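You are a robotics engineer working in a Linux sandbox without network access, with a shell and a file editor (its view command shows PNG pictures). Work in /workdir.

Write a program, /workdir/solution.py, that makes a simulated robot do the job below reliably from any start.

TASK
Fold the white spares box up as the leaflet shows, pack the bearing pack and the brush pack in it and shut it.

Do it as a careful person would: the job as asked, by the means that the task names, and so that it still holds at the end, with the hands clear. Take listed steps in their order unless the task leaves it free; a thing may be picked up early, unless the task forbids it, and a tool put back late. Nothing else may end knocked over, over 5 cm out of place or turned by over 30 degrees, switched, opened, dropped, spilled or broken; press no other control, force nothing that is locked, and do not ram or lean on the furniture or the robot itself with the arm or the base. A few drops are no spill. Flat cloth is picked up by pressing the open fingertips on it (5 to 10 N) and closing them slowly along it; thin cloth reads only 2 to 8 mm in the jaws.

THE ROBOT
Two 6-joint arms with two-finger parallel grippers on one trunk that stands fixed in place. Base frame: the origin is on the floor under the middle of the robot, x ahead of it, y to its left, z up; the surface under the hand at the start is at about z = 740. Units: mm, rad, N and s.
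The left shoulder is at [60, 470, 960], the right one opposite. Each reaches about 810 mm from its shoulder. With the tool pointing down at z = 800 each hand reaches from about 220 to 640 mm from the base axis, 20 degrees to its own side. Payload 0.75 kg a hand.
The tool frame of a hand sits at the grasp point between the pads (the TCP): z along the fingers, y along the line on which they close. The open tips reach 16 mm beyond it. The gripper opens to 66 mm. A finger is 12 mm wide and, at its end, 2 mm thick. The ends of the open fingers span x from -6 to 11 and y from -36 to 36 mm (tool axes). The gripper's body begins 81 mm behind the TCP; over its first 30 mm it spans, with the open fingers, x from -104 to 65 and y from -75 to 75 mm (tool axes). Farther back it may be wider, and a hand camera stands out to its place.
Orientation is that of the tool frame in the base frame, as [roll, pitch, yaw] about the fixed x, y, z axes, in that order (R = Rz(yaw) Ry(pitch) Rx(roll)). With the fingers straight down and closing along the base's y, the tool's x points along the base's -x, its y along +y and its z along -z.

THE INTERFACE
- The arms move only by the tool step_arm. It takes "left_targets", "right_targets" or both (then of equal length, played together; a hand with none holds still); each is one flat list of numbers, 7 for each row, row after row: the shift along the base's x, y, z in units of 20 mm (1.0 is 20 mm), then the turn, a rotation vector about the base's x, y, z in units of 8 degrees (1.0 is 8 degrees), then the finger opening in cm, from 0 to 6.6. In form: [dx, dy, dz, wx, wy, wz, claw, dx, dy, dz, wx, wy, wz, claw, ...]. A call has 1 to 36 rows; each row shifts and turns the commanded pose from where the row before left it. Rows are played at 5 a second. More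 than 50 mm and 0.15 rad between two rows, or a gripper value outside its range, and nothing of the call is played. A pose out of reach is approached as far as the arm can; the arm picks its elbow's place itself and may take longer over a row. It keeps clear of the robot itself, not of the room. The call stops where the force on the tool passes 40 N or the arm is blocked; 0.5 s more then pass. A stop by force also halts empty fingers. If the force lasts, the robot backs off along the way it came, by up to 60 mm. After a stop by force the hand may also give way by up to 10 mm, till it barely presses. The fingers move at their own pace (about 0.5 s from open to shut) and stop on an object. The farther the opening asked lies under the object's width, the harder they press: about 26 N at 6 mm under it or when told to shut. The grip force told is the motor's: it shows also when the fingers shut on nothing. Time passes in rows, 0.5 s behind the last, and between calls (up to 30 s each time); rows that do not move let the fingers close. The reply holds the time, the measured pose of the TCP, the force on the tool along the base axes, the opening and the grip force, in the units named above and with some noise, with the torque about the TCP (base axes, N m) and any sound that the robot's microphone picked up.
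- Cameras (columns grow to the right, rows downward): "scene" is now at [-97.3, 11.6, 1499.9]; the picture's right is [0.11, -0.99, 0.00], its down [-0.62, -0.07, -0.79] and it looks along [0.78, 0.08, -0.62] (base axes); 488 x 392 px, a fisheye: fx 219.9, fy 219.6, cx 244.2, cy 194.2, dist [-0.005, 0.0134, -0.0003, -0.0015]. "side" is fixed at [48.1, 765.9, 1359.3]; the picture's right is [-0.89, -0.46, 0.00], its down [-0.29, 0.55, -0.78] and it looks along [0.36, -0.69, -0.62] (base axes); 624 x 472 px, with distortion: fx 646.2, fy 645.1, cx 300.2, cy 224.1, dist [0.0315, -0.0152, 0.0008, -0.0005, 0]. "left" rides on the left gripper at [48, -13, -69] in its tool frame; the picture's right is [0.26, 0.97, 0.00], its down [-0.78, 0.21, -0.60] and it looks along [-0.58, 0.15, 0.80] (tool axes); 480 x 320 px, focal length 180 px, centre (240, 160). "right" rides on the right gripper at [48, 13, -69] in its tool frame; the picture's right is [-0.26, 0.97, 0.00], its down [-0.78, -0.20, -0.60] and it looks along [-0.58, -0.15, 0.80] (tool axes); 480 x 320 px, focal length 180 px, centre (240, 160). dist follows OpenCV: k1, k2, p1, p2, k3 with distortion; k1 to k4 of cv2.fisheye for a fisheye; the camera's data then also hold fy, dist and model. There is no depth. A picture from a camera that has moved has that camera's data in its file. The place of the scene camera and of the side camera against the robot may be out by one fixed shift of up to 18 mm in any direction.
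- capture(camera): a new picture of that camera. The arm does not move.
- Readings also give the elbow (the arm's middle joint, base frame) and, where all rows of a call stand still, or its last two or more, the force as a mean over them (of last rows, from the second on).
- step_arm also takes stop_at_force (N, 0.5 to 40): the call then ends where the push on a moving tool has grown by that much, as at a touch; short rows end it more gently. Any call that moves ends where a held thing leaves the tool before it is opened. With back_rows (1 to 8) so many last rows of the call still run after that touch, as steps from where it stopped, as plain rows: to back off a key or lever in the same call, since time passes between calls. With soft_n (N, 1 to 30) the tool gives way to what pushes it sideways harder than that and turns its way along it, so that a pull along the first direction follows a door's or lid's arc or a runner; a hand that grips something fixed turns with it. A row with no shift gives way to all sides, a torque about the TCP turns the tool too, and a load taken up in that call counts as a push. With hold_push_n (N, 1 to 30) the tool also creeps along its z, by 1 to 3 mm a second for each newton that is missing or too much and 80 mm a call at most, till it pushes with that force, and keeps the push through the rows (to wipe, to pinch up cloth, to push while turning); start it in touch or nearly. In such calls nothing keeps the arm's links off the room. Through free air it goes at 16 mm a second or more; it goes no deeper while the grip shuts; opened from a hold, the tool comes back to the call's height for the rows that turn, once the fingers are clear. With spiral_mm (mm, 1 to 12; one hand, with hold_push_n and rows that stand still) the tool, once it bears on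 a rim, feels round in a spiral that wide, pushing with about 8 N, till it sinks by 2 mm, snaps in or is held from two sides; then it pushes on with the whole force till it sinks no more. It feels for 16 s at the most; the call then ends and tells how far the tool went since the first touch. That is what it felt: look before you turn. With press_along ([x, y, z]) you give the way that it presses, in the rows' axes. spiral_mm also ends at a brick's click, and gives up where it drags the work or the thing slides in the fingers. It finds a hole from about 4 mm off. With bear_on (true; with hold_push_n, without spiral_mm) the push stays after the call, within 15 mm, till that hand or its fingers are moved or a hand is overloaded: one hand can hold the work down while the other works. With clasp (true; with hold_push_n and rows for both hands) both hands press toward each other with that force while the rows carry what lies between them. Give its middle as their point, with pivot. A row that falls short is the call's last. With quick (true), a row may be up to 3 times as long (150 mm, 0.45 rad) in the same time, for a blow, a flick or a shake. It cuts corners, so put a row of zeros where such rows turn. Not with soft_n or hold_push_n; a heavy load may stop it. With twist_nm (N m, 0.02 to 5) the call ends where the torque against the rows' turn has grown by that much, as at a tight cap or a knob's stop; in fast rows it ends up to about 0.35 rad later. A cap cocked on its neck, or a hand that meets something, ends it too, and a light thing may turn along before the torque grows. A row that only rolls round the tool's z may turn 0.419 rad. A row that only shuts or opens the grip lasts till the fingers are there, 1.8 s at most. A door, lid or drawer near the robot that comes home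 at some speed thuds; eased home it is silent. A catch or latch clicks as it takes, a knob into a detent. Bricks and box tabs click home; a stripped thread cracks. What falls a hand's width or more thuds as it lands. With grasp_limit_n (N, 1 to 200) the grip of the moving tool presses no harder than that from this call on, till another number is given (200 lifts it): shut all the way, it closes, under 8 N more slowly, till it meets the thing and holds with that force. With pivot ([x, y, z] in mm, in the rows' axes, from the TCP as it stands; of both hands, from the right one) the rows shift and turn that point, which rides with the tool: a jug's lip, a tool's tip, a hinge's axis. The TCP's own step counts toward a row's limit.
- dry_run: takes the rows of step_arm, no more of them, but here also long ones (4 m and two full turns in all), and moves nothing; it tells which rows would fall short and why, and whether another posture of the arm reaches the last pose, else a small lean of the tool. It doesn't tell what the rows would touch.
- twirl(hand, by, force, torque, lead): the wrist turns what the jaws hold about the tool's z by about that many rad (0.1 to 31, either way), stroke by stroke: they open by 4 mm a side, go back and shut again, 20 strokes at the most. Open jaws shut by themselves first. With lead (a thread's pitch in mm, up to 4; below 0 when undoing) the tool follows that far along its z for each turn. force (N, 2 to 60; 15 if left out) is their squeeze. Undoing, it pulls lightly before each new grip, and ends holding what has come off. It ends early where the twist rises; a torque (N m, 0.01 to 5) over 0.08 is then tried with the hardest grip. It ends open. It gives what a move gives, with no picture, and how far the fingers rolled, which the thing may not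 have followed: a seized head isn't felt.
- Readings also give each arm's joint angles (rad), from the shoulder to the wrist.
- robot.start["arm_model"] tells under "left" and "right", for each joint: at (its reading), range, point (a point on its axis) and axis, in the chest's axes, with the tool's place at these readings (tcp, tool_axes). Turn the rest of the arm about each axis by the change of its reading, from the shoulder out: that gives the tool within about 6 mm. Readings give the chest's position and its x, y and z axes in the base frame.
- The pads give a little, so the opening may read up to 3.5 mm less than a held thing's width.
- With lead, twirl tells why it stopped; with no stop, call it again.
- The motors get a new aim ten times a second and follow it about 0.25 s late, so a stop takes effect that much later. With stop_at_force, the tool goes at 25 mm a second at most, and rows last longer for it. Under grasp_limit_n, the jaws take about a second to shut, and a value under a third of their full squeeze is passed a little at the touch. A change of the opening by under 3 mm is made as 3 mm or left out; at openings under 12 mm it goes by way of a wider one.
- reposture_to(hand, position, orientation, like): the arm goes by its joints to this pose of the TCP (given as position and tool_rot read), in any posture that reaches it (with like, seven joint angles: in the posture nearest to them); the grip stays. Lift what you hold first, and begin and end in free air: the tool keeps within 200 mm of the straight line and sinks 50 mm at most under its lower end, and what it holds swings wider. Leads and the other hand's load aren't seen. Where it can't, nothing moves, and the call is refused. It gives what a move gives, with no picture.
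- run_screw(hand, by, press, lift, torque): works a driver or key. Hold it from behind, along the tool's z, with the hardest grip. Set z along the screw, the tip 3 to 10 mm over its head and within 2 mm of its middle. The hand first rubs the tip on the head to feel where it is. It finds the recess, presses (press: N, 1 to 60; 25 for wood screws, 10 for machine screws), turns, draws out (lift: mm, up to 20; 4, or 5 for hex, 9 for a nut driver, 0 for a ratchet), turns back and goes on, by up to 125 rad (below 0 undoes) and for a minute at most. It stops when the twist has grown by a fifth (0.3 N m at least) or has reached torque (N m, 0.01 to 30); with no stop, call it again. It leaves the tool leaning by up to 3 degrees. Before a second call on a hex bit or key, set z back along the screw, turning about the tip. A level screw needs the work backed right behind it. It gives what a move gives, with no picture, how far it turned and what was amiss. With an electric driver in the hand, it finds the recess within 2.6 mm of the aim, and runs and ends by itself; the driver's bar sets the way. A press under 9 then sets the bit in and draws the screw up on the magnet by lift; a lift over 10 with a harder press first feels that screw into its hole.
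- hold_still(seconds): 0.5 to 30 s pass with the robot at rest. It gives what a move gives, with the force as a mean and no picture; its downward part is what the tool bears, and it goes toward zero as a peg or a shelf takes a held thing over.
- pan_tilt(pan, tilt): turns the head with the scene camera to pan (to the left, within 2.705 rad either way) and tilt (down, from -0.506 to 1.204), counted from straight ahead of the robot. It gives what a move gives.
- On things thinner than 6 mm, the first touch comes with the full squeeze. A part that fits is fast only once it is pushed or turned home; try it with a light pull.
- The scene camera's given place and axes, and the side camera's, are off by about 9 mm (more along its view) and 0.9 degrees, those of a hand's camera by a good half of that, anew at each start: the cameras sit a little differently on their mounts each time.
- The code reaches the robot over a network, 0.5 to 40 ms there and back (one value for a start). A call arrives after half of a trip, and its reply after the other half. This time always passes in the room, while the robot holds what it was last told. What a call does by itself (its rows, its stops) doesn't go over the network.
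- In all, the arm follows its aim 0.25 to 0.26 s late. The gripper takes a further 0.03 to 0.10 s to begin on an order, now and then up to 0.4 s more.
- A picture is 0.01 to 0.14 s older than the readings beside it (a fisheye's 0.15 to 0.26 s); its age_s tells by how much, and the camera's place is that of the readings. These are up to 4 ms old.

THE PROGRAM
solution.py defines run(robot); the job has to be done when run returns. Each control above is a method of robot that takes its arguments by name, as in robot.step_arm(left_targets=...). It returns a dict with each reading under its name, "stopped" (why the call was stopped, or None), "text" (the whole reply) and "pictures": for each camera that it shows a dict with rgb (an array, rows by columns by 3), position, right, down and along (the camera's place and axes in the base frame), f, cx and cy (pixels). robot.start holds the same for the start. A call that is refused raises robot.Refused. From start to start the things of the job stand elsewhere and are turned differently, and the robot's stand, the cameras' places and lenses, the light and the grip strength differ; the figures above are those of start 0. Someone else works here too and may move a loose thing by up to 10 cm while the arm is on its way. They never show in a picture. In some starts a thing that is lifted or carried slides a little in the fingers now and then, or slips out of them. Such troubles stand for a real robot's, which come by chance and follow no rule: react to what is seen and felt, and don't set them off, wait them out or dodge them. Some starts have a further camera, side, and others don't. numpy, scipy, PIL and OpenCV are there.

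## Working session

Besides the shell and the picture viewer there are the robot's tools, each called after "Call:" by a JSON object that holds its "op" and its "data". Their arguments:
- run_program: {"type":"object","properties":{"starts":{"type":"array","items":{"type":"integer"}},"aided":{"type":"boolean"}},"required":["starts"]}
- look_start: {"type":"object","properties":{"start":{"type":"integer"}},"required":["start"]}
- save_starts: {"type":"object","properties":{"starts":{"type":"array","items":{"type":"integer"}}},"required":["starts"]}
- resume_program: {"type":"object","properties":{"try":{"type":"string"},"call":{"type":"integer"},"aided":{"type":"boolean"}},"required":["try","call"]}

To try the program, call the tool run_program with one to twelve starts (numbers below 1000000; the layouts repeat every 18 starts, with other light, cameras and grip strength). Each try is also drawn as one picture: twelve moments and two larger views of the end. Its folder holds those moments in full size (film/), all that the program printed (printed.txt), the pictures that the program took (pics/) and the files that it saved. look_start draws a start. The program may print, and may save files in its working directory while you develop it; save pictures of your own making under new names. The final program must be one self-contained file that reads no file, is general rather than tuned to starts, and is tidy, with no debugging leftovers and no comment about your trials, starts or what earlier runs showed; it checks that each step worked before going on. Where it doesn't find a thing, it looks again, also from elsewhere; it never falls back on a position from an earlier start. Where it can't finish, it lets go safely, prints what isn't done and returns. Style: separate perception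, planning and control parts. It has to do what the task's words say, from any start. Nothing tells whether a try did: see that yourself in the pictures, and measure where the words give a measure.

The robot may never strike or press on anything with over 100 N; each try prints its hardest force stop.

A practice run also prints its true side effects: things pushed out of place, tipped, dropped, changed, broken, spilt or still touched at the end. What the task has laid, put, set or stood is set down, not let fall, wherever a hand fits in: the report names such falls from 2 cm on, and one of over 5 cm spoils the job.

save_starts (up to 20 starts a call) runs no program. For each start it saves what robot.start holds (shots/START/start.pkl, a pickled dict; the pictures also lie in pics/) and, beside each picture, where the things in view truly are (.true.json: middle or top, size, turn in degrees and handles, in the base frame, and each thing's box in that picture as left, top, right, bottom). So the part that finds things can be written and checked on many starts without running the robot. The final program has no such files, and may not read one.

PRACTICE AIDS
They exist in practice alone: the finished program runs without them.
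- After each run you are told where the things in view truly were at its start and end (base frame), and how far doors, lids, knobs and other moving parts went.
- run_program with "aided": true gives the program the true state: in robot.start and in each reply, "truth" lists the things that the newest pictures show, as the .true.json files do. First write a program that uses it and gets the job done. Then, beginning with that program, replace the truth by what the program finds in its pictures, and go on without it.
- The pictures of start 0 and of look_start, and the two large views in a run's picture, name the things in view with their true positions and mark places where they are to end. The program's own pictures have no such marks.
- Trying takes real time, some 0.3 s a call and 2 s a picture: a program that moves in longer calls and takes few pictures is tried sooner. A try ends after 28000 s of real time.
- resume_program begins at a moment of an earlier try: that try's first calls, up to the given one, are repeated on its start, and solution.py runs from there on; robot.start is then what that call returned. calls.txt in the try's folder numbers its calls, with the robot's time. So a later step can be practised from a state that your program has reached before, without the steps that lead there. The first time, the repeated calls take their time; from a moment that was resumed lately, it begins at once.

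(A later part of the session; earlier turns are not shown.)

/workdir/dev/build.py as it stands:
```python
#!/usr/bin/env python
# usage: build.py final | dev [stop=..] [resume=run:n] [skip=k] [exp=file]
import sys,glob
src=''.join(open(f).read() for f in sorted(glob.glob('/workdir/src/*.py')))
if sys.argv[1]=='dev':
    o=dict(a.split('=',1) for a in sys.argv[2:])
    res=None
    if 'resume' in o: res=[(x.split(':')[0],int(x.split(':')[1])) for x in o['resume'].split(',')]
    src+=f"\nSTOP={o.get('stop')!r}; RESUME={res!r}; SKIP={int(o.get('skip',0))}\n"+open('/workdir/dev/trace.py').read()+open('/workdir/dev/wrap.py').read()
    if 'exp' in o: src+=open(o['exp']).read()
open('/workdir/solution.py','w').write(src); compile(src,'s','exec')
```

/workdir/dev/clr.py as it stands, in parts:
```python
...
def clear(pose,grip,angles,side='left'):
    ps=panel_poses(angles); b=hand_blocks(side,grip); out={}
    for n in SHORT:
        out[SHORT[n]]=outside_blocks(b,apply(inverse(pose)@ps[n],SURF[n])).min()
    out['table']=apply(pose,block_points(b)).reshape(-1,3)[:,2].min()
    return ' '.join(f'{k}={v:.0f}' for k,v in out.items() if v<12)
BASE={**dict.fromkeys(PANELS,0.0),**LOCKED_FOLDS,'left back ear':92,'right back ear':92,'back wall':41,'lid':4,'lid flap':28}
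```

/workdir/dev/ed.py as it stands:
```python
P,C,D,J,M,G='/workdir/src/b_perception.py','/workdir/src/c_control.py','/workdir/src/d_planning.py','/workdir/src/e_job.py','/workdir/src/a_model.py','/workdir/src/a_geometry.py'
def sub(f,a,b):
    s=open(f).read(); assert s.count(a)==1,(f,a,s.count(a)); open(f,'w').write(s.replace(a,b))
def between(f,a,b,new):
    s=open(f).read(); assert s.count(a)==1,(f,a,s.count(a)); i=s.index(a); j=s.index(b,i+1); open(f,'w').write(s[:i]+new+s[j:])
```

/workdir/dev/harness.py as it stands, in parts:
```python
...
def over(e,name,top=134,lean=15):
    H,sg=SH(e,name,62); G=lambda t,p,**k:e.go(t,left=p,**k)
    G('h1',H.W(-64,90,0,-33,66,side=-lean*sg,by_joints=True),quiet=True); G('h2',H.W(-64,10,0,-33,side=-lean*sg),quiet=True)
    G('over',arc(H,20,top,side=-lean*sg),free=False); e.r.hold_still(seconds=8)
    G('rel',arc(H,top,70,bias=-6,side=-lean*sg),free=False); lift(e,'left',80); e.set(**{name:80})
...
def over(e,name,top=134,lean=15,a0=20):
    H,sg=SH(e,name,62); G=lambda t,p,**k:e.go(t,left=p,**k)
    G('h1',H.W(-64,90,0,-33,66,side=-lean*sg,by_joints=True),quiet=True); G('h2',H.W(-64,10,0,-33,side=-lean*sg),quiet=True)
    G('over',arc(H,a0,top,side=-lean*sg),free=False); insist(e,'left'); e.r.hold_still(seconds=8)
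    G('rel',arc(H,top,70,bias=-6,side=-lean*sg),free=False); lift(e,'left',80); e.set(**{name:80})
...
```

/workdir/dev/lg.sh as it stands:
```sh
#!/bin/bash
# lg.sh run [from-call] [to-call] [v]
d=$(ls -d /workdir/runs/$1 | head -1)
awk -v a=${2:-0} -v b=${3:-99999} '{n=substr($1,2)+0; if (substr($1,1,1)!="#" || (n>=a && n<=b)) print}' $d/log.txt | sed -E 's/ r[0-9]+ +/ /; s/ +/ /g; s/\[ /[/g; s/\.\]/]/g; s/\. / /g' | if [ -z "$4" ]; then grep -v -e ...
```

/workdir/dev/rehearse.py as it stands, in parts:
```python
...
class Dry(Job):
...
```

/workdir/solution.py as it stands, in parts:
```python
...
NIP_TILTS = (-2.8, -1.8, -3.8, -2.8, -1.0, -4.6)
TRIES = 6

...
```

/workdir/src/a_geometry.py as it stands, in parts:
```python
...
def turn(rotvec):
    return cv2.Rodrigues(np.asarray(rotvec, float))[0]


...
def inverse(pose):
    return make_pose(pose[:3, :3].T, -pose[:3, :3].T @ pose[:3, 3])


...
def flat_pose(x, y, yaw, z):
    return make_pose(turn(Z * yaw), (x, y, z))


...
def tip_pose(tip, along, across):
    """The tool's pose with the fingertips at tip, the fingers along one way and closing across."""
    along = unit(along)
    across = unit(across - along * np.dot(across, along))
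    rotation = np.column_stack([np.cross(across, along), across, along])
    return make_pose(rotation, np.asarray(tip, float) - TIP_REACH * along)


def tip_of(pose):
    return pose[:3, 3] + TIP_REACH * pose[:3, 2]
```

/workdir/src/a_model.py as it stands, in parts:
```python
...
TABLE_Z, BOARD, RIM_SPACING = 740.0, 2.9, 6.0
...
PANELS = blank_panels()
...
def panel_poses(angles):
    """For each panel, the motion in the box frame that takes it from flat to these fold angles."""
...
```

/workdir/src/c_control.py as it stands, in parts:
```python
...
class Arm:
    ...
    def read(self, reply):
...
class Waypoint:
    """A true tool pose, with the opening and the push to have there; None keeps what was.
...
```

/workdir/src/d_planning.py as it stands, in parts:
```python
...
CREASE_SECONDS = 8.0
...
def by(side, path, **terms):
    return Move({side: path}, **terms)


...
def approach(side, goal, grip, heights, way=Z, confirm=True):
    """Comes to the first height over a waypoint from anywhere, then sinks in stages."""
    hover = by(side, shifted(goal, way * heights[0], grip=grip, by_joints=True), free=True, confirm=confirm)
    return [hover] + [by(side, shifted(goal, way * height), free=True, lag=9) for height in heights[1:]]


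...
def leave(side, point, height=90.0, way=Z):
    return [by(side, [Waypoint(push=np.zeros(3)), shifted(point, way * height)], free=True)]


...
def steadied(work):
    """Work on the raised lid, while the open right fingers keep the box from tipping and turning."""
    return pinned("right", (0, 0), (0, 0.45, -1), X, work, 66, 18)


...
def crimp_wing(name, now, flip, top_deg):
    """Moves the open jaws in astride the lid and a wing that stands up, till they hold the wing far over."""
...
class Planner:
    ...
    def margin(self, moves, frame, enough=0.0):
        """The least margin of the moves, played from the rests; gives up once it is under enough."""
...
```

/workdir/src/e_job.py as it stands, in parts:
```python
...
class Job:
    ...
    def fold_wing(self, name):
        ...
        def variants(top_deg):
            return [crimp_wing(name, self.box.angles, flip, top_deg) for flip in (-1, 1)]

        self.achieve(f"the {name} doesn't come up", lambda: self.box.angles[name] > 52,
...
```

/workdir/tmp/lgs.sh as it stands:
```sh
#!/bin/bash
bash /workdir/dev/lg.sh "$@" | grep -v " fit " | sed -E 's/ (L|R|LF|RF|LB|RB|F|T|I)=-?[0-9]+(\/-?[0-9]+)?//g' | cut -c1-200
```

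```bash
cd /workdir && cat dev/wrap.py; cat dev/clr.py; sed -n 1,146p src/a_model.py
```

```text
# ================= DEV WRAPPER =================
import pickle, time, traceback, glob, os
np.set_printoptions(suppress=True,precision=1,linewidth=220)
SHORT={'left side':'L','right side':'R','left front ear':'LF','right front ear':'RF','left back ear':'LB','right back ear':'RB','front wall':'F','wall top':'T','inner wall':'I','back wall':'B','lid':'D','left lid wing':'LW','right lid wing':'RW','lid flap':'K'}
class Stop(Exception): pass
class Proxy:
    def __init__(s,robot):
        s._r=robot; s.start=robot.start; s.Refused=robot.Refused; s.n=0; s.pics=[]; s.th={}; s.tag=''; s.f=open('log.txt','w'); s.last=robot.start; s.upd(robot.start); s.job=None; s.t0=time.time(); s.rec=[]
    def upd(s,r):
        for t in r.get('truth') or []: s.th[t['name'].replace('white spares box ','')]=dict(t,n=s.n)
    def log(s,*a): print(f"#{s.n} t{s.last.get('clock',0):.0f} r{time.time()-s.t0:.0f}",*a,file=s.f,flush=True)
    def angles(s): return ' '.join(f"{SHORT.get(n,n)}={t['now']:.0f}" for n,t in s.th.items() if 'now' in t and abs(t['now'])>0.5)
    def truebox(s):
        th=s.th; P={'left side':(-81.5,0),'right side':(81.5,0),'front wall':(0,-81.5),'back wall':(0,81.5),'white spares box':(0,0)}
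        ks=[k for k in P if k in th]
        if not ks: return None
        n=max(th[k]['n'] for k in ks); ks=[k for k in ks if th[k]['n']==n]
        if len(ks)<2:
            b=th['white spares box']; return flat_pose(b['centre'][0],b['centre'][1],np.radians(b['yaw']),740)
        A=np.array([P[k] for k in ks]); B=np.array([th[k].get('pivot',th[k]['centre'])[:2] for k in ks])
        a=A-A.mean(0); b=B-B.mean(0); yaw=np.arctan2((a[:,0]*b[:,1]-a[:,1]*b[:,0]).sum(),(a*b).sum())
        return flat_pose(*(B.mean(0)-turn(Z*yaw)[:2,:2]@A.mean(0)),yaw,740)
    def __getattr__(s,name):
        if name.startswith('__'): raise AttributeError(name)
        def call(**k):
            r=getattr(s._r,name)(**k); s.n+=1; s.upd(r)
            if name=='capture':
                j=s.job; c=k['camera']
                s.pics.append(dict(tag=s.tag,cam=c,n=s.n,pic=r['pictures'][c],truth=copy.deepcopy(s.th),box=copy.deepcopy(j.box),scene_pose=j.scene_pose,
                    arms={h:copy.deepcopy(j.hands[h]) for h in SIDES}))
            elif name!='dry_run':
                s.last=r; s.rec.append((s.n,name,k,{a:b for a,b in r.items() if a not in('pictures','truth')}))
                extra=[l for l in r['text'].split('\n') if not l.startswith(('clock','left_','right_','chest','head','left joints','right joints','stops so far'))]
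                if extra: s.log('   !!',*extra)
            return r
        return call
def pstr(P): return '-' if P is None else f"({P[0,3]:.1f},{P[1,3]:.1f},{P[2,3]:.1f},{np.degrees(yaw_of(P)):.1f})"
def plain(o):
    if isinstance(o,(Box,Arm,Table)): return {'__c':type(o).__name__,**{k:plain(v) for k,v in vars(o).items()}}
    if isinstance(o,dict): return {k:plain(v) for k,v in o.items()}
    if isinstance(o,list): return [plain(v) for v in o]
    return o
def unplain(o):
    if isinstance(o,dict):
        d={k:unplain(v) for k,v in o.items()}
        if '__c' in d:
            c=globals()[d.pop('__c')]; x=c.__new__(c); vars(x).update(d); return x
        return d
    if isinstance(o,list): return [unplain(v) for v in o]
    return o
class DevJob(Job):
    depth=0
    def __init__(s,robot):
        r=Proxy(robot); super().__init__(r); r.job=s; s.log=r.log
        move=s.hands.move
        def logged(free=True,options=None,**paths):
            ok=move(free,options,**paths)
            Ti=inverse(s.box.pose) if s.box else np.eye(4); o=''
            for h in paths:
                a=s.hands[h]; tip=apply(Ti,tip_of(a.pose))
                o+=f" {h[0]} tip{tip} lag{tip-apply(Ti,tip_of(a.target))} F{(Ti[:3,:3]@a.force).round()} w{a.width:.1f}"
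            s.log('    ','free' if free else 'TOUCH',o,'|',r.angles() if not free else '', '' if ok else 'STOPPED')
            return ok
        s.hands.move=logged
    def stages(s): return super().stages()[SKIP:]
    def report(s,tag):
        r=s.robot; tb=r.truebox(); d=''
        if tb is not None and s.box is not None: d=str((step_between(tb,s.box.pose)*[1,1,1,57,57,57])[[0,1,2,5]])
        s.log('  >>',tag,pstr(s.box.pose) if s.box else '','err',d,' '.join(f"{SHORT[n]}={a:.0f}/{r.th.get(n,{}).get('now',np.nan):.0f}" for n,a in (s.box.angles.items() if s.box else ()) if n in SHORT and (abs(a)>0.5 or abs(r.th.get(n,{}).get('now',0))>2)))
    def save(s,name):
        s.hands.wait(0.5)
        d={k:v for k,v in vars(s).items() if k not in('robot','hands','planner','log')}
        pickle.dump(plain(dict(job=d,arms=s.hands.arms,table=s.planner.table,n=s.robot.n,th=s.robot.th)),open(f"ck_{s.robot.n}.pkl",'wb')); s.log('CHECKPOINT',name,'call',s.robot.n)
    def load(s,run,n):
        d=unplain(pickle.load(open(f'/workdir/runs/{run}/ck_{n}.pkl','rb')))
        vars(s).update(d['job']); s.hands.arms=d['arms']; s.planner.table=d['table']; s.robot.n=d['n']; s.robot.th=d['th']
    def finish(s):
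        pickle.dump(plain(s.robot.pics),open('pics.pkl','wb')); pickle.dump(s.robot.rec,open('rec.pkl','wb'))
def traced(name,report=False,save=False):
    f=getattr(Job,name,None)
    if f is None: return
    def g(s,*a,**k):
        tag=name+' '+' '.join(str(x) for x in a if isinstance(x,(str,int,float)))
        s.robot.tag=tag
        if save:
            if STOP and tag.startswith(STOP): s.save(tag); raise Stop()
            s.save(tag)
        elif not report: s.log('--',tag)
        t=time.process_time()
        try: out=f(s,*a,**k)
        except Failure as e: s.log('  FAIL in',tag,':',e); raise
        if report: s.report(tag+(' cpu%.1f'%(time.process_time()-t))+(' -> '+pstr(out) if isinstance(out,np.ndarray) and out.shape==(4,4) else ''))
        return out
    setattr(DevJob,name,g)
for _n in TRACE_REPORT: traced(_n,report=True)
for _n in TRACE_SAVE: traced(_n,save=True)
for _n in TRACE_PLAIN: traced(_n)
_Fit=Fit.__init__
def _fit(s,*a,**k):
    _Fit(s,*a,**k)
    if JOB: JOB[0].log('      fit',s.agreeing,s.opposing)
JOB=[]
Fit.__init__=_fit
_run=run
def run(robot):
    job=DevJob(robot); JOB[:]=[job]
    if RESUME:
        clock=lambda r,n:next(x[3]['clock'] for x in pickle.load(open(f'/workdir/runs/{r}/rec.pkl','rb')) if x[0]==n)
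        job.load(*min(RESUME,key=lambda c:abs(clock(*c)-robot.start['clock'])))
    try:
        if 'experiment' in globals(): experiment(job)
        else: job.do_all()
    except Stop: job.log('STOP')
    except Exception: job.log(traceback.format_exc()[-1500:]); print('EXC')
    job.report('end')
    job.finish()
import sys; sys.path.insert(0,'/workdir/dev')
from lib import *
def surf(name):
    p=PANELS[name]; lo,hi=p.outline.min(0),p.outline.max(0)
    g=np.array([(x,y) for x in np.arange(lo[0],hi[0]+1,3) for y in np.arange(lo[1],hi[1]+1,3)]); g=g[p.outside(g)<=0]
    g=np.vstack([g,RIMS[name].points[:,:2]])
    return np.vstack([np.c_[g,np.full(len(g),z)] for z in (0,BOARD)])
SURF={n:surf(n) for n in PANELS}
def clear(pose,grip,angles,side='left'):
    ps=panel_poses(angles); b=hand_blocks(side,grip); out={}
    for n in SHORT:
        out[SHORT[n]]=outside_blocks(b,apply(inverse(pose)@ps[n],SURF[n])).min()
    out['table']=apply(pose,block_points(b)).reshape(-1,3)[:,2].min()
    return ' '.join(f'{k}={v:.0f}' for k,v in out.items() if v<12)
BASE={**dict.fromkeys(PANELS,0.0),**LOCKED_FOLDS,'left back ear':92,'right back ear':92,'back wall':41,'lid':4,'lid flap':28}


# ------------------------------------------------------------------------------------------------
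# Models of the box, the packs and the hands
# ------------------------------------------------------------------------------------------------

TABLE_Z, BOARD, RIM_SPACING = 740.0, 2.9, 6.0
PACK_SIZES = {"bearing pack": np.array([100.0, 48.0, 17.0]), "brush pack": np.array([84.0, 42.0, 17.0])}


def mirrored(half):
    return half + [(-x, y) for x, y in half[::-1]]


class Panel:
    """One panel of the blank: its outline when flat, and the crease that joins it to its parent."""

    def __init__(self, parent, hinge, outward, outline, flip=(1, 1)):
        self.parent = parent
        self.hinge = np.r_[np.multiply(hinge, flip), BOARD / 2]
        self.outward = np.r_[np.multiply(outward, flip), 0.0]
        self.axis = np.cross(self.outward, Z)
        self.outline = np.multiply(outline, flip, dtype=float)[::flip[0] * flip[1]]
        self.depth = ((self.outline - self.hinge[:2]) @ self.outward[:2]).max()
        self.sides = np.roll(self.outline, -1, 0) - self.outline
        self.normals = np.c_[self.sides[:, 1], -self.sides[:, 0]] / np.linalg.norm(self.sides, axis=1)[:, None]
        self.limits = (self.outline * self.normals).sum(1)

    def outside(self, points):
        """How far points of the flat blank lie outside the panel; negative inside."""
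        return (points[..., :2] @ self.normals.T - self.limits).max(-1)


def blank_panels():
    """All panels, parents first. Outlines are convex and run counter-clockwise."""
    panels = {"floor": Panel(None, (0, 0), (1, 0), mirrored([(81.5, -81.6), (81.5, 81.6)]))}
    for name, hinge, outward, parent, half in (
            ("front wall", -81.6, -1, "floor", [(83, -136.7), (83, -81.6)]),
            ("wall top", -136.7, -1, "front wall", [(79.5, -143.4), (79.5, -136.7)]),
            ("inner wall", -143.4, -1, "wall top", [(76.5, -198), (79.5, -143.4)]),
            ("back wall", 81.6, 1, "floor", [(82, 81.6), (82, 136.5)]),
            ("lid", 136.5, 1, "back wall", [(77, 136.5), (77, 290)]),
            ("lid flap", 290, 1, "lid", [(73.5, 290), (61.5, 338)])):
        panels[name] = Panel(parent, (0, hinge), (0, outward), mirrored(half))
    for side, x in (("left", -1), ("right", 1)):
        panels[f"{side} side"] = Panel(
            "floor", (81.5, 0), (1, 0), [(81.5, -79.5), (137.5, -79.5), (137.5, 79.5), (81.5, 79.5)], (x, 1))
        panels[f"{side} lid wing"] = Panel(
            "lid", (77, 214), (1, 0),
            [(77, 143), (90, 149), (100, 158), (112, 175), (124.5, 196), (124.5, 266), (77, 285)], (x, 1))
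        panels[f"{side} tab"] = Panel(
            "inner wall", (44, -198), (0, -1), [(29, -201.5), (60, -201.5), (62, -198), (27, -198)], (x, 1))
        for end, y in (("front", -1), ("back", 1)):
            panels[f"{side} {end} ear"] = Panel(
                f"{side} side", (110, 78.3), (0, 1),
                [(85, 78.3), (135.5, 78.3), (135.5, 119), (125.5, 139), (85, 139)], (x, y))
    return panels


PANELS = blank_panels()


def lineage(name):
    """The panel and all panels between it and the floor."""
    return [name] + lineage(PANELS[name].parent) if name else []


def panel_poses(angles):
    """For each panel, the motion in the box frame that takes it from flat to these fold angles."""
    poses = {None: np.eye(4)}
    for name, panel in PANELS.items():
        poses[name] = poses[panel.parent]
        if angles.get(name):
            rotation = turn(panel.axis * np.radians(angles[name]))
            poses[name] = poses[name] @ make_pose(rotation, panel.hinge - rotation @ panel.hinge)
    return poses


class Rim:
    """Points along a panel's outline, with their outward normals and whether the board is cut there."""

    def __init__(self, name):
        panel, points, normals = PANELS[name], [], []
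        for start, side, normal in zip(panel.outline, panel.sides, panel.normals):
            length = np.linalg.norm(side)
            if length > 8:
                shares = np.linspace(3, length - 3, max(2, int(length / RIM_SPACING))) / length
                points += [np.r_[start + share * side, 0] for share in shares]
                normals += [np.r_[normal, 0]] * len(shares)
        self.points, self.normals = np.array(points), np.array(normals)
        beyond = self.points + 1.5 * self.normals
        self.cut = np.all([other.outside(beyond) > 0 for other in PANELS.values()], axis=0)


RIMS = {name: Rim(name) for name in PANELS}


class Box:
    """Where the box stands and how far each of its creases is folded."""

    def __init__(self, pose, angles=()):
        self.pose, self.angles = pose, dict.fromkeys(PANELS, 0.0)
        self.angles.update(angles)

    def folded(self, angles):
        return Box(self.pose, {**self.angles, **angles})

    def corners(self):
        """Each panel's corners in the base frame."""
        poses = panel_poses(self.angles)
        return [apply(self.pose @ poses[name], np.c_[panel.outline, np.full(len(panel.outline), BOARD)])
                for name, panel in PANELS.items()]

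    def rim_points(self, names=PANELS):
        poses = panel_poses(self.angles)
        return np.vstack([apply(self.pose @ poses[name], RIMS[name].points + Z * BOARD) for name in names])


def cuboid_corners(size):
    """The corners of a cuboid that stands centred on the origin."""
    return np.array(list(itertools.product((-0.5, 0.5), (-0.5, 0.5), (0, 1)))) * size


def hand_blocks(side, opening):
    """Blocks that enclose a hand, as (low corner, high corner) in the tool frame."""
    camera = -13 if side == "left" else 13
    blocks = [((-20, -77, 90), (28, 77, 116)), ((20, camera - 14, 83), (64, camera + 14, 112)),
              ((-42, -24, 100), (24, 24, 152)), ((-118, -26, 114), (-42, 26, 156)),
              ((-32, -32, 152), (32, 32, 235))]
    for low, high in ((0, 8), (8, 18), (18, 32), (32, 50), (50, 90)):
        middle = (low + high) / 2
        wide, inner, outer = 6 + 0.33 * middle, opening / 2 + 0.085 * middle, opening / 2 + 2 + min(middle / 2, 25)
        blocks += [((-wide, inner, low), (wide, outer, high)), ((-wide, -outer, low), (wide, -inner, high))]
    return np.sort(np.array(blocks, float) * [1, 1, -1] + [0, 0, TIP_REACH], axis=1)


def outside_blocks(blocks, points):
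    """The distance from each point to the nearest block; negative inside."""
    beyond = np.maximum(blocks[:, 0] - points[..., None, :], points[..., None, :] - blocks[:, 1])
    return (np.linalg.norm(np.maximum(beyond, 0), axis=-1) + np.minimum(beyond.max(-1), 0)).min(-1)


def block_points(blocks):
    """For each block, its corners and the middles between them."""
    shares = np.array(list(itertools.product((0, 0.5, 1), repeat=3)))
    return blocks[:, None, 0] + shares * (blocks[:, None, 1] - blocks[:, None, 0])
```

```bash
cd /workdir && cat dev/trace.py; cat tmp/t23.py
```

```text
TRACE_REPORT=['look','confirm','calibrate_arms','locate_pack','find_blank','sight_blank','is_packed']
TRACE_SAVE=['clear_packs','fold_side','fold_ear','fold_front','fold_back_wall','fold_wing','fold_lid_flap','pack','shut']
TRACE_PLAIN=['lift','work','shift_box','let_go','carry_pack','hover_over_pack']
import sys; sys.path.insert(0,'/workdir/dev')
from rehearse import *
exec(open('/workdir/dev/clr.py').read().split('from lib import *')[1])
i=int(sys.argv[1]); d=Dry(i); P=d.planner
for B,Dd,K in ((27,-3,28),(32,-2,22),(36,0,28),(41,4,35),(46,8,28)):
    A={**BASE,'back wall':B,'lid':Dd,'lid flap':K}; o=[]
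    for tag,var in (('LW',[turn_wing('left lid wing',A,f,s) for s in (22,15) for f in (-1,1)]),('LC',[crimp_wing('left lid wing',A,f,160) for f in (-1,1)]),
        ('RW',[turn_wing('right lid wing',A,f,s) for s in (22,15) for f in (-1,1)]),('RC',[crimp_wing('right lid wing',A,f,160) for f in (-1,1)]),('K',[turn_lid_flap(A,l,118) for l in (20,10)]),('K125',[turn_lid_flap(A,l,125) for l in (20,10)])):
        box=Box(flat_pose(385,10,0,740),A)
        here=P.choose(var,box.pose)
        t=time.process_time(); st=P.station(var,box,LID_STATION if tag!='shut' else (385,-30),(),[0,10,-10,20,-20,30,-30])
        o.append(f"{tag}{'+' if here else '-'}"+('None' if st is None else f"({st[0,3]:.0f},{st[1,3]:.0f},{np.degrees(yaw_of(st)):.0f})")+(f'!{time.process_time()-t:.0f}s' if time.process_time()-t>3 else ''))
    print(i,B,Dd,K,' '.join(o),flush=True)
```

```bash
cd /workdir && cp -r src old/src_v3a && python - <<'E'
import sys; sys.path.insert(0,'/workdir/dev')
from ed import *
between(D,'def crimp_wing','def turn_lid_flap','''def crimp_wing(name, now, flip, top_deg):
    """Takes the lid and a wing that stands up between the jaws like a wedge, and squeezes the wing far over.

    The hand rolls along with the wing, so that the fingers don't slide and the box isn't pushed aside.
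    """
    lid, out = panel_poses(now)["lid"], np.sign(PANELS[name].hinge[0])

    def astride(angle_deg):
        wedge = np.radians(180 - angle_deg)
        roll = min(wedge / 2, np.pi / 4)
        inward, across = (turn(Y * out * roll) @ axis for axis in (-out * X, Z))
        gap, lift = (np.interp(angle_deg, [40, 90], ends) for ends in ([14, 0], [-3, 3]))
        on_wing = np.array([(77 - 36 * np.cos(wedge)) * out, 252, 36 * np.sin(wedge) + BOARD])
        width = (on_wing[2] + 4 * np.sin(roll) + gap) / np.cos(roll)
        tip = on_wing + lift * Z - 9 * inward - width / 2 * across
        return Waypoint(lid @ tip_pose(tip, -Y, across * flip), grip=width, speed=5, rows=2)

    way = [astride(angle) for angle in (38, 60, *np.linspace(90, top_deg, 8))]
    return steadied(approach("left", way[0], way[0].grip, (75, 0), lid[:3, 1]) + [
        by("left", way[1:] + [Waypoint(rows=3)], sliding=True, wait=CREASE_SECONDS),
        by("left", way[-2:0:-1], sliding=True)] + leave("left", way[1], 75, lid[:3, 1]))


''')
E
cat > tmp/t30.py <<'E'
import sys; sys.path.insert(0,'/workdir/dev')
from clr import *
A={**BASE,'back wall':40,'lid':-1}
for name,sh in (('left lid wing','LW'),('right lid wing','RW')):
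  for flip in (-1,1):
    mv=crimp_wing(name,A,flip,160)
    print(name,flip)
    pts=[]
    for m in mv:
        for p in m.paths.get('left',[]):
            if p.pose is not None and not p.fixed: pts.append(p)
    angs=[61,61,61]+list(np.linspace(90,160,8))
    g=66
    for p,a in zip(pts,angs):
        g=p.grip or g
        print('  ',round(a),'w%.1f'%g,tip_of(inverse(panel_poses(A)['lid'])@p.pose).round(),clear(p.pose,g,{**A,name:a}))
E
python tmp/t30.py
```

```text
left lid wing -1
   61 w59.2 [-91. 327.  -5.] 
   61 w59.2 [-91. 252.  -5.] LW=9
   61 w64.1 [-79. 252.   4.] D=7 LW=-1 K=7
   90 w59.0 [-62. 252.  15.] D=-3 LW=-1 K=-3
   100 w53.4 [-60. 252.  15.] D=-3 LW=-0 K=-2
   110 w47.6 [-58. 252.  15.] D=-2 LW=0 K=-3
   120 w41.7 [-56. 252.  15.] D=-2 LW=1 K=-2
   130 w35.5 [-55. 252.  14.] D=-2 LW=2 K=-2
   140 w29.2 [-53. 252.  12.] D=-1 LW=3 K=-1
   150 w22.7 [-52. 252.  11.] D=-1 LW=3 K=-0
   160 w16.2 [-51. 252.   9.] D=-1 LW=3 K=-4
left lid wing 1
   61 w59.2 [-91. 327.  -5.] 
   61 w59.2 [-91. 252.  -5.] LW=9 K=2
   61 w64.1 [-79. 252.   4.] D=7 LW=-1 K=2
   90 w59.0 [-62. 252.  15.] D=-3 LW=-1 K=-3
   100 w53.4 [-60. 252.  15.] D=-3 LW=-0 K=-2
   110 w47.6 [-58. 252.  15.] D=-2 LW=0 K=-3
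   120 w41.7 [-56. 252.  15.] D=-2 LW=1 K=-2
   130 w35.5 [-55. 252.  14.] D=-2 LW=2 K=-2
   140 w29.2 [-53. 252.  12.] D=-1 LW=3 K=-1
   150 w22.7 [-52. 252.  11.] D=-1 LW=3 K=-0
   160 w16.2 [-51. 252.   9.] D=-1 LW=3 K=-4
right lid wing -1
   61 w59.2 [ 91. 327.  -5.] 
   61 w59.2 [ 91. 252.  -5.] RW=9 K=3
   61 w64.1 [ 79. 252.   4.] D=7 RW=-1 K=2
   90 w59.0 [ 62. 252.  15.] D=-3 RW=-1 K=-3
   100 w53.4 [ 60. 252.  15.] D=-2 RW=-0 K=-2
   110 w47.6 [ 58. 252.  15.] D=-2 RW=0 K=-3
   120 w41.7 [ 56. 252.  15.] D=-2 RW=1 K=-2
   130 w35.5 [ 55. 252.  14.] D=-1 RW=2 K=-2
   140 w29.2 [ 53. 252.  12.] D=-1 RW=3 K=-1
   150 w22.7 [ 52. 252.  11.] D=-1 RW=3 K=-0
   160 w16.2 [ 51. 252.   9.] D=-1 RW=3 K=-4
right lid wing 1
   61 w59.2 [ 91. 327.  -5.] 
   61 w59.2 [ 91. 252.  -5.] RW=9
   61 w64.1 [ 79. 252.   4.] D=7 RW=-1 K=7
   90 w59.0 [ 62. 252.  15.] D=-3 RW=-1 K=-3
   100 w53.4 [ 60. 252.  15.] D=-2 RW=-0 K=-2
   110 w47.6 [ 58. 252.  15.] D=-2 RW=0 K=-3
   120 w41.7 [ 56. 252.  15.] D=-2 RW=1 K=-2
   130 w35.5 [ 55. 252.  14.] D=-1 RW=2 K=-2
   140 w29.2 [ 53. 252.  12.] D=-1 RW=3 K=-1
   150 w22.7 [ 52. 252.  11.] D=-1 RW=3 K=-0
   160 w16.2 [ 51. 252.   9.] D=-1 RW=3 K=-4
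```

```bash
cd /workdir && python - <<'E'
import sys; sys.path.insert(0,'/workdir/dev')
from ed import *
sub(J,'''            return [crimp_wing(name, self.box.angles, flip, top_deg) for flip in (-1, 1)]
''','''            return [crimp_wing(name, self.box.angles, flip, top_deg) for flip in ((-1, 1) if "left" in name else (1, -1))]
''')
E
cat > tmp/t31.py <<'E'
import sys; sys.path.insert(0,'/workdir/dev')
from rehearse import *
exec(open('/workdir/dev/clr.py').read().split('from lib import *')[1])
i=int(sys.argv[1]); d=Dry(i); P=d.planner
for B,Dd,K in ((32,-2,22),(39,-2,28),(41,4,35)):
    A={**BASE,'back wall':B,'lid':Dd,'lid flap':K}; o=[]
    for name in ('left lid wing','right lid wing'):
      for f in (-1,1):
        o.append(f"{name[0]}{f:+d}:"+','.join('%.0f'%P.margin(crimp_wing(name,A,f,160),flat_pose(x,y,0,740),-99) for x,y in ((385,0),(385,30),(400,15))))
    print(i,B,Dd,K,' '.join(o),flush=True)
E
for i in 0 6 9; do python tmp/t31.py $i & done; wait
```

```text
0 32 -2 22 l-1:31,25,26 l+1:-8,-8,7 r-1:32,25,26 r+1:-inf,-inf,-inf
9 32 -2 22 l-1:31,25,26 l+1:-8,-8,7 r-1:32,25,26 r+1:-inf,-inf,-inf
6 32 -2 22 l-1:31,25,26 l+1:-8,-8,7 r-1:18,10,-1 r+1:-inf,-inf,-inf
9 39 -2 28 l-1:32,25,26 l+1:14,14,22 r-1:32,25,26 r+1:-inf,-inf,-inf
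6 39 -2 28 l-1:32,25,26 l+1:14,14,22 r-1:32,25,23 r+1:-inf,-inf,-inf
0 39 -2 28 l-1:32,25,26 l+1:14,14,22 r-1:32,25,26 r+1:-inf,-inf,-inf
9 41 4 35 l-1:32,25,26 l+1:32,25,26 r-1:32,25,26 r+1:-inf,-inf,-inf
6 41 4 35 l-1:32,25,26 l+1:32,25,26 r-1:32,25,26 r+1:-inf,-inf,-inf
0 41 4 35 l-1:32,25,26 l+1:32,25,26 r-1:32,25,26 r+1:-inf,-inf,-inf
```

```bash
cd /workdir && python - <<'E'
import sys; sys.path.insert(0,'/workdir/dev')
from ed import *
sub(J,'''for flip in ((-1, 1) if "left" in name else (1, -1))]''','''for flip in (-1, 1)]''')
sub(D,'''* out, 252, 36 * np.sin(wedge) + BOARD])''','''* out, 255, 36 * np.sin(wedge) + BOARD / 2])''')
E
python dev/build.py dev resume=064_start150:451,064_start148:443,064_start152:500,064_start153:473,064_start154:432 skip=2 stop=fold_lid_flap && sed -i 's/^TRIES = 6/TRIES = 2/' solution.py
```

```text
(no output)
```

Call:
{"op": "resume_program", "data": {"try": "runs/064_start150", "call": 451, "aided": true}}

```text
start 150: the program ran to its end; ended at 1092 s after 99 calls; force stops 0; side effects: none; picture: runs/065_start150/film.png
truly, at the start (base frame, mm): white spares box middle [321.0, 182.0, 741.0], turned 12.0 degrees; bearing pack middle [273.0, -161.0, 748.0], turned 5.0 degrees; white spares box inside top [321.0, 183.0, 743.0], turned 12.0 degrees; brush pack middle [328.0, -88.0, 748.0], turned 12.0 degrees; white spares box right side middle [428.0, 205.0, 741.0], turned to -0.0 degrees (shut 90.0, open 0.0); white spares box back wall middle [298.0, 288.0, 741.0], turned to -0.0 degrees (shut 90.0, open 0.0); white spares box right back ear middle [405.0, 310.0, 741.0], turned to 0.0 degrees (shut 90.0, open 0.0); white spares box front wall middle [344.0, 75.0, 741.0], turned to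 -0.0 degrees (shut 90.0, open 0.0); white spares box right front ear middle [450.0, 99.0, 741.0], turned to -0.0 degrees (shut 90.0, open 0.0); white spares box inner wall middle [357.0, 15.0, 741.0], turned to -0.0 degrees (shut 90.0, open 0.0); white spares box left side middle [214.0, 158.0, 741.0], turned to -0.0 degrees (shut 90.0, open 0.0); white spares box wall top middle [351.0, 45.0, 741.0], turned to -0.0 degrees (shut 90.0, open 0.0); white spares box left back ear middle [192.0, 264.0, 741.0], turned to 0.0 degrees (shut 90.0, open 0.0); white spares box left front ear middle [237.0, 53.0, 741.0], turned to -0.0 degrees (shut 90.0, open 0.0); white spares box lid middle [276.0, 390.0, 741.0], turned to -0.0 degrees (shut 90.0, open 0.0); white spares box right lid wing middle [371.0, 414.0, 741.0], turned to 0.0 degrees (shut 90.0, open 0.0)
truly, at the end (base frame, mm): white spares box middle [387.0, 3.0, 741.0], turned -4.0 degrees; bearing pack middle [314.0, -373.0, 748.0], turned 0.0 degrees; white spares box inside top [387.0, 5.0, 743.0], turned -4.0 degrees; brush pack middle [452.0, -372.0, 748.0], turned 0.0 degrees; white spares box lid flap middle [403.0, 261.0, 888.0], turned to 21.4 degrees (shut 90.0, open 0.0); white spares box wall top middle [382.0, -75.0, 797.0], turned to 87.9 degrees (shut 90.0, open 0.0); white spares box left side middle [305.0, 8.0, 769.0], turned to 89.1 degrees (shut 90.0, open 0.0); white spares box inner wall middle [382.0, -71.0, 770.0], turned to 91.3 degrees (shut 90.0, open 0.0); white spares box left front ear middle [330.0, -72.0, 769.0], turned to 89.6 degrees (shut 90.0, open 0.0); white spares box front wall middle [382.0, -79.0, 769.0], turned to 89.5 degrees (shut 90.0, open 0.0); white spares box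 left lid wing middle [322.0, 183.0, 841.0], turned to 93.6 degrees (shut 90.0, open 0.0); white spares box left back ear middle [339.0, 85.0, 769.0], turned to 88.9 degrees (shut 90.0, open 0.0); white spares box right side middle [469.0, -2.0, 769.0], turned to 89.1 degrees (shut 90.0, open 0.0); white spares box right back ear middle [444.0, 78.0, 769.0], turned to 90.1 degrees (shut 90.0, open 0.0); white spares box right lid wing middle [474.0, 173.0, 841.0], turned to 92.2 degrees (shut 90.0, open 0.0); white spares box lid middle [398.0, 188.0, 822.0], turned to -1.2 degrees (shut 90.0, open 0.0)
truly, parts that move: white spares box right side turns from 90 (shut) to 0 (open) degrees: -0 at the start, -0 to 143.3 on the way, 89.1 at the end; white spares box back wall turns from 90 (shut) to 0 (open) degrees: -0 at the start, -2.2 to 90.5 on the way, 38.6 at the end; white spares box right back ear turns from 90 (shut) to 0 (open) degrees: 0 at the start, -19.2 to 153.4 on the way, 90.1 at the end; white spares box front wall turns from 90 (shut) to 0 (open) degrees: -0 at the start, -0.2 to 90.5 on the way, 89.5 at the end; white spares box right front ear turns from 90 (shut) to 0 (open) degrees: -0 at the start, -19.2 to 148.9 on the way, 89.6 at the end; white spares box inner wall turns from 90 (shut) to 0 (open) degrees: -0 at the start, -0 to 129.8 on the way, 91.3 at the end; white spares box left side turns from 90 (shut) to 0 (open) degrees: -0 at the start, -0 to 140.3 on the way, 89.1 at the end; white spares box wall top turns from 90 (shut) to 0 (open) degrees: -0 at the start, -0.1 to 89.3 on the way, 87.9 at the end
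```

```bash
cd /workdir && tmp/lgs.sh 065_start150 470 600 v | grep -E "TOUCH l|>> look|CHECK|FAIL|stop" | sed -E 's/cpu[0-9.]+//' | cut -c1-170
```

```text
#471 t868 TOUCH l tip[-109.6 212.7 111.1] lag[3.4 -0.7 1.3] F[-3 5 4] w1.9 | B=40 K=28 
#472 t872 TOUCH l tip[-71 192.2 137.5] lag[-3.9 0.7 0.9] F[-11 8 5] w1.9 | B=40 D=-2 K=28 LW=105 
#474 t883 TOUCH l tip[-91 192.1 137.4] lag[0.6 -0.5 2.1] F[8 -5 -4] w1.9 | B=45 D=-2 K=28 LW=64 
#475 t884 TOUCH l tip[-91.9 191.8 138.9] lag[-0.2 -0.8 3.6] F[4 -2 -2] w23.6 | B=40 D=-2 K=28 LW=61 
#484 t905 >> look  (392.4,2.8,740.4,-3.7) err [4 0.2 0.4 0.2] B=41/40 D=-3/-2 K=29/28 LW=61/61
#494 t930 !! stopped in row 23 (left hand): the held thing left the tool; the commanded pose is now the measured one
#494 t930 TOUCH l tip[-54.6 212.5 114 ] lag[0 0 0] F[1 1 1] w14.1 | B=40 D=-2 K=20 LW=157 STOPPED
#495 t936 TOUCH l tip[-53 212.6 111.3] lag[-2.2 -0.4 -3.6] F[-7 2 3] w14.4 | B=40 D=-1 K=21 LW=157 
#497 t949 TOUCH l tip[-80.6 215.6 111.9] lag[-1.2 0 0.4] F[4 -1 -3] w61.6 | B=40 D=-1 K=21 LW=94 
#503 t963 >> look  (390.5,2.2,740.4,-4.7) err [1.6 -0.2 0.4 -0.2] B=40/39 D=-3/-1 K=27/21 LW=93/94
#504 t965 CHECKPOINT fold_wing right lid wing call 504
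#515 t985 TOUCH l tip[113.9 216.1 104.4] lag[-1 1.7 -3.1] F[1 2 2] w1.9 | B=38 D=-1 K=22 LW=94 
#516 t989 TOUCH l tip[64.9 191.8 135.7] lag[-1.7 -0.4 -0.6] F[6 -2 -2] w1.9 | B=38 D=-2 RW=104 K=22 LW=94 
#518 t999 TOUCH l tip[91.4 192.6 135.3] lag[-1 -0.6 0.5] F[-8 3 1] w1.9 | B=39 D=-3 RW=66 K=22 LW=94 
#519 t1002 TOUCH l tip[91.2 192.5 135.6] lag[-1.1 -0.7 0.8] F[-3 0 -1] w23.9 | B=39 D=-3 RW=61 K=22 LW=94 
#525 t1016 >> look  (393.5,3.0,740.4,-4.6) err [4.6 -0.2 0.4 -0.1] B=41/39 D=-3/-2 K=27/22 LW=93/94 RW=60/61
#536 t1040 !! stopped in row 23 (left hand): the held thing left the tool; the commanded pose is now the measured one
#536 t1040 TOUCH l tip[53.2 213.5 116 ] lag[0 0 0] F[-2 1 1] w14.1 | B=39 D=-3 RW=157 K=19 LW=94 STOPPED
#537 t1046 TOUCH l tip[50.5 215 111.5] lag[-0.3 1 -2.4] F[8 -0 -2] w14.8 | B=39 D=-1 RW=156 K=21 LW=94 
#539 t1058 TOUCH l tip[78.4 216.6 108.2] lag[-1 0.1 -2.1] F[-5 0 1] w60.8 | B=39 D=-1 RW=92 K=21 LW=94 
#549 t1087 >> look  (392.7,2.0,740.4,-3.1) err [5.7 -1.1 0.4 0.4] B=41/39 D=-4/-1 K=24/21 LW=94/94 RW=92/92
#550 t1092 CHECKPOINT fold_lid_flap call 550
```

Call:
{"op": "resume_program", "data": {"try": "runs/064_start148", "call": 443, "aided": true}}

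```text
start 148: the program ran to its end; ended at 1294 s after 190 calls; force stops 1, the hardest at 40 N; side effects: none; picture: runs/066_start148/film.png
truly, at the start (base frame, mm): white spares box middle [362.0, 61.0, 741.0], turned 32.0 degrees; bearing pack middle [280.0, -173.0, 748.0], turned 13.0 degrees; white spares box inside top [361.0, 62.0, 743.0], turned 32.0 degrees; brush pack middle [492.0, -196.0, 748.0], turned 31.0 degrees; white spares box back wall middle [304.0, 153.0, 741.0], turned to -0.0 degrees (shut 90.0, open 0.0); white spares box right back ear middle [397.0, 210.0, 741.0], turned to 0.0 degrees (shut 90.0, open 0.0); white spares box left back ear middle [213.0, 94.0, 741.0], turned to 0.0 degrees (shut 90.0, open 0.0); white spares box lid middle [248.0, 241.0, 741.0], turned to -0.0 degrees (shut 90.0, open 0.0); white spares box right side middle [455.0, 119.0, 741.0], turned to -0.0 degrees (shut 90.0, open 0.0); white spares box left front ear middle [327.0, -88.0, 741.0], turned to -0.0 degrees (shut 90.0, open 0.0); white spares box left side middle [270.0, 3.0, 741.0], turned to -0.0 degrees (shut 90.0, open 0.0); white spares box right lid wing middle [330.0, 297.0, 741.0], turned to 0.0 degrees (shut 90.0, open 0.0); white spares box left lid wing middle [164.0, 192.0, 741.0], turned to 0.0 degrees (shut 90.0, open 0.0); white spares box front wall middle [421.0, -32.0, 741.0], turned to -0.0 degrees (shut 90.0, open 0.0); white spares box right front ear middle [512.0, 28.0, 741.0], turned to -0.0 degrees (shut 90.0, open 0.0); white spares box wall top middle [437.0, -58.0, 741.0], turned to -0.0 degrees (shut 90.0, open 0.0)
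truly, at the end (base frame, mm): white spares box middle [379.0, 36.0, 741.0], turned 7.0 degrees; bearing pack middle [324.0, -370.0, 748.0], turned 0.0 degrees; white spares box inside top [379.0, 38.0, 743.0], turned 7.0 degrees; brush pack middle [459.0, -369.0, 748.0], turned 0.0 degrees; white spares box lid flap middle [350.0, 289.0, 892.0], turned to 22.1 degrees (shut 90.0, open 0.0); white spares box left lid wing middle [284.0, 199.0, 843.0], turned to 93.3 degrees (shut 90.0, open 0.0); white spares box lid middle [358.0, 219.0, 824.0], turned to -0.6 degrees (shut 90.0, open 0.0); white spares box right lid wing middle [433.0, 217.0, 843.0], turned to 96.4 degrees (shut 90.0, open 0.0); white spares box left back ear middle [318.0, 108.0, 769.0], turned to 88.9 degrees (shut 90.0, open 0.0); white spares box back wall middle [367.0, 138.0, 759.0], turned to 39.4 degrees (shut 90.0, open 0.0); white spares box right back ear middle [422.0, 119.0, 769.0], turned to 90.9 degrees (shut 90.0, open 0.0); white spares box left side middle [297.0, 27.0, 769.0], turned to 89.4 degrees (shut 90.0, open 0.0); white spares box right side middle [460.0, 46.0, 769.0], turned to 89.1 degrees (shut 90.0, open 0.0); white spares box wall top middle [388.0, -42.0, 797.0], turned to 87.6 degrees (shut 90.0, open 0.0); white spares box left front ear middle [336.0, -48.0, 769.0], turned to 89.6 degrees (shut 90.0, open 0.0); white spares box inner wall middle [387.0, -38.0, 770.0], turned to 91.7 degrees (shut 90.0, open 0.0)
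truly, parts that move: white spares box back wall turns from 90 (shut) to 0 (open) degrees: -0 at the start, -1.7 to 90.5 on the way, 39.4 at the end; white spares box right back ear turns from 90 (shut) to 0 (open) degrees: 0 at the start, -19.5 to 154.2 on the way, 90.9 at the end; white spares box left back ear turns from 90 (shut) to 0 (open) degrees: 0 at the start, -14.4 to 150.5 on the way, 88.9 at the end; white spares box lid turns from 90 (shut) to 0 (open) degrees: -0 at the start, -3.7 to 14.4 on the way, -0.6 at the end; white spares box right side turns from 90 (shut) to 0 (open) degrees: -0 at the start, -0 to 143.3 on the way, 89.1 at the end; white spares box left front ear turns from 90 (shut) to 0 (open) degrees: -0 at the start, -14.5 to 150.1 on the way, 89.6 at the end; white spares box left side turns from 90 (shut) to 0 (open) degrees: -0 at the start, -0 to 141.7 on the way, 89.4 at the end; white spares box right lid wing turns from 90 (shut) to 0 (open) degrees: 0 at the start, 0 to 167 on the way, 96.4 at the end
```

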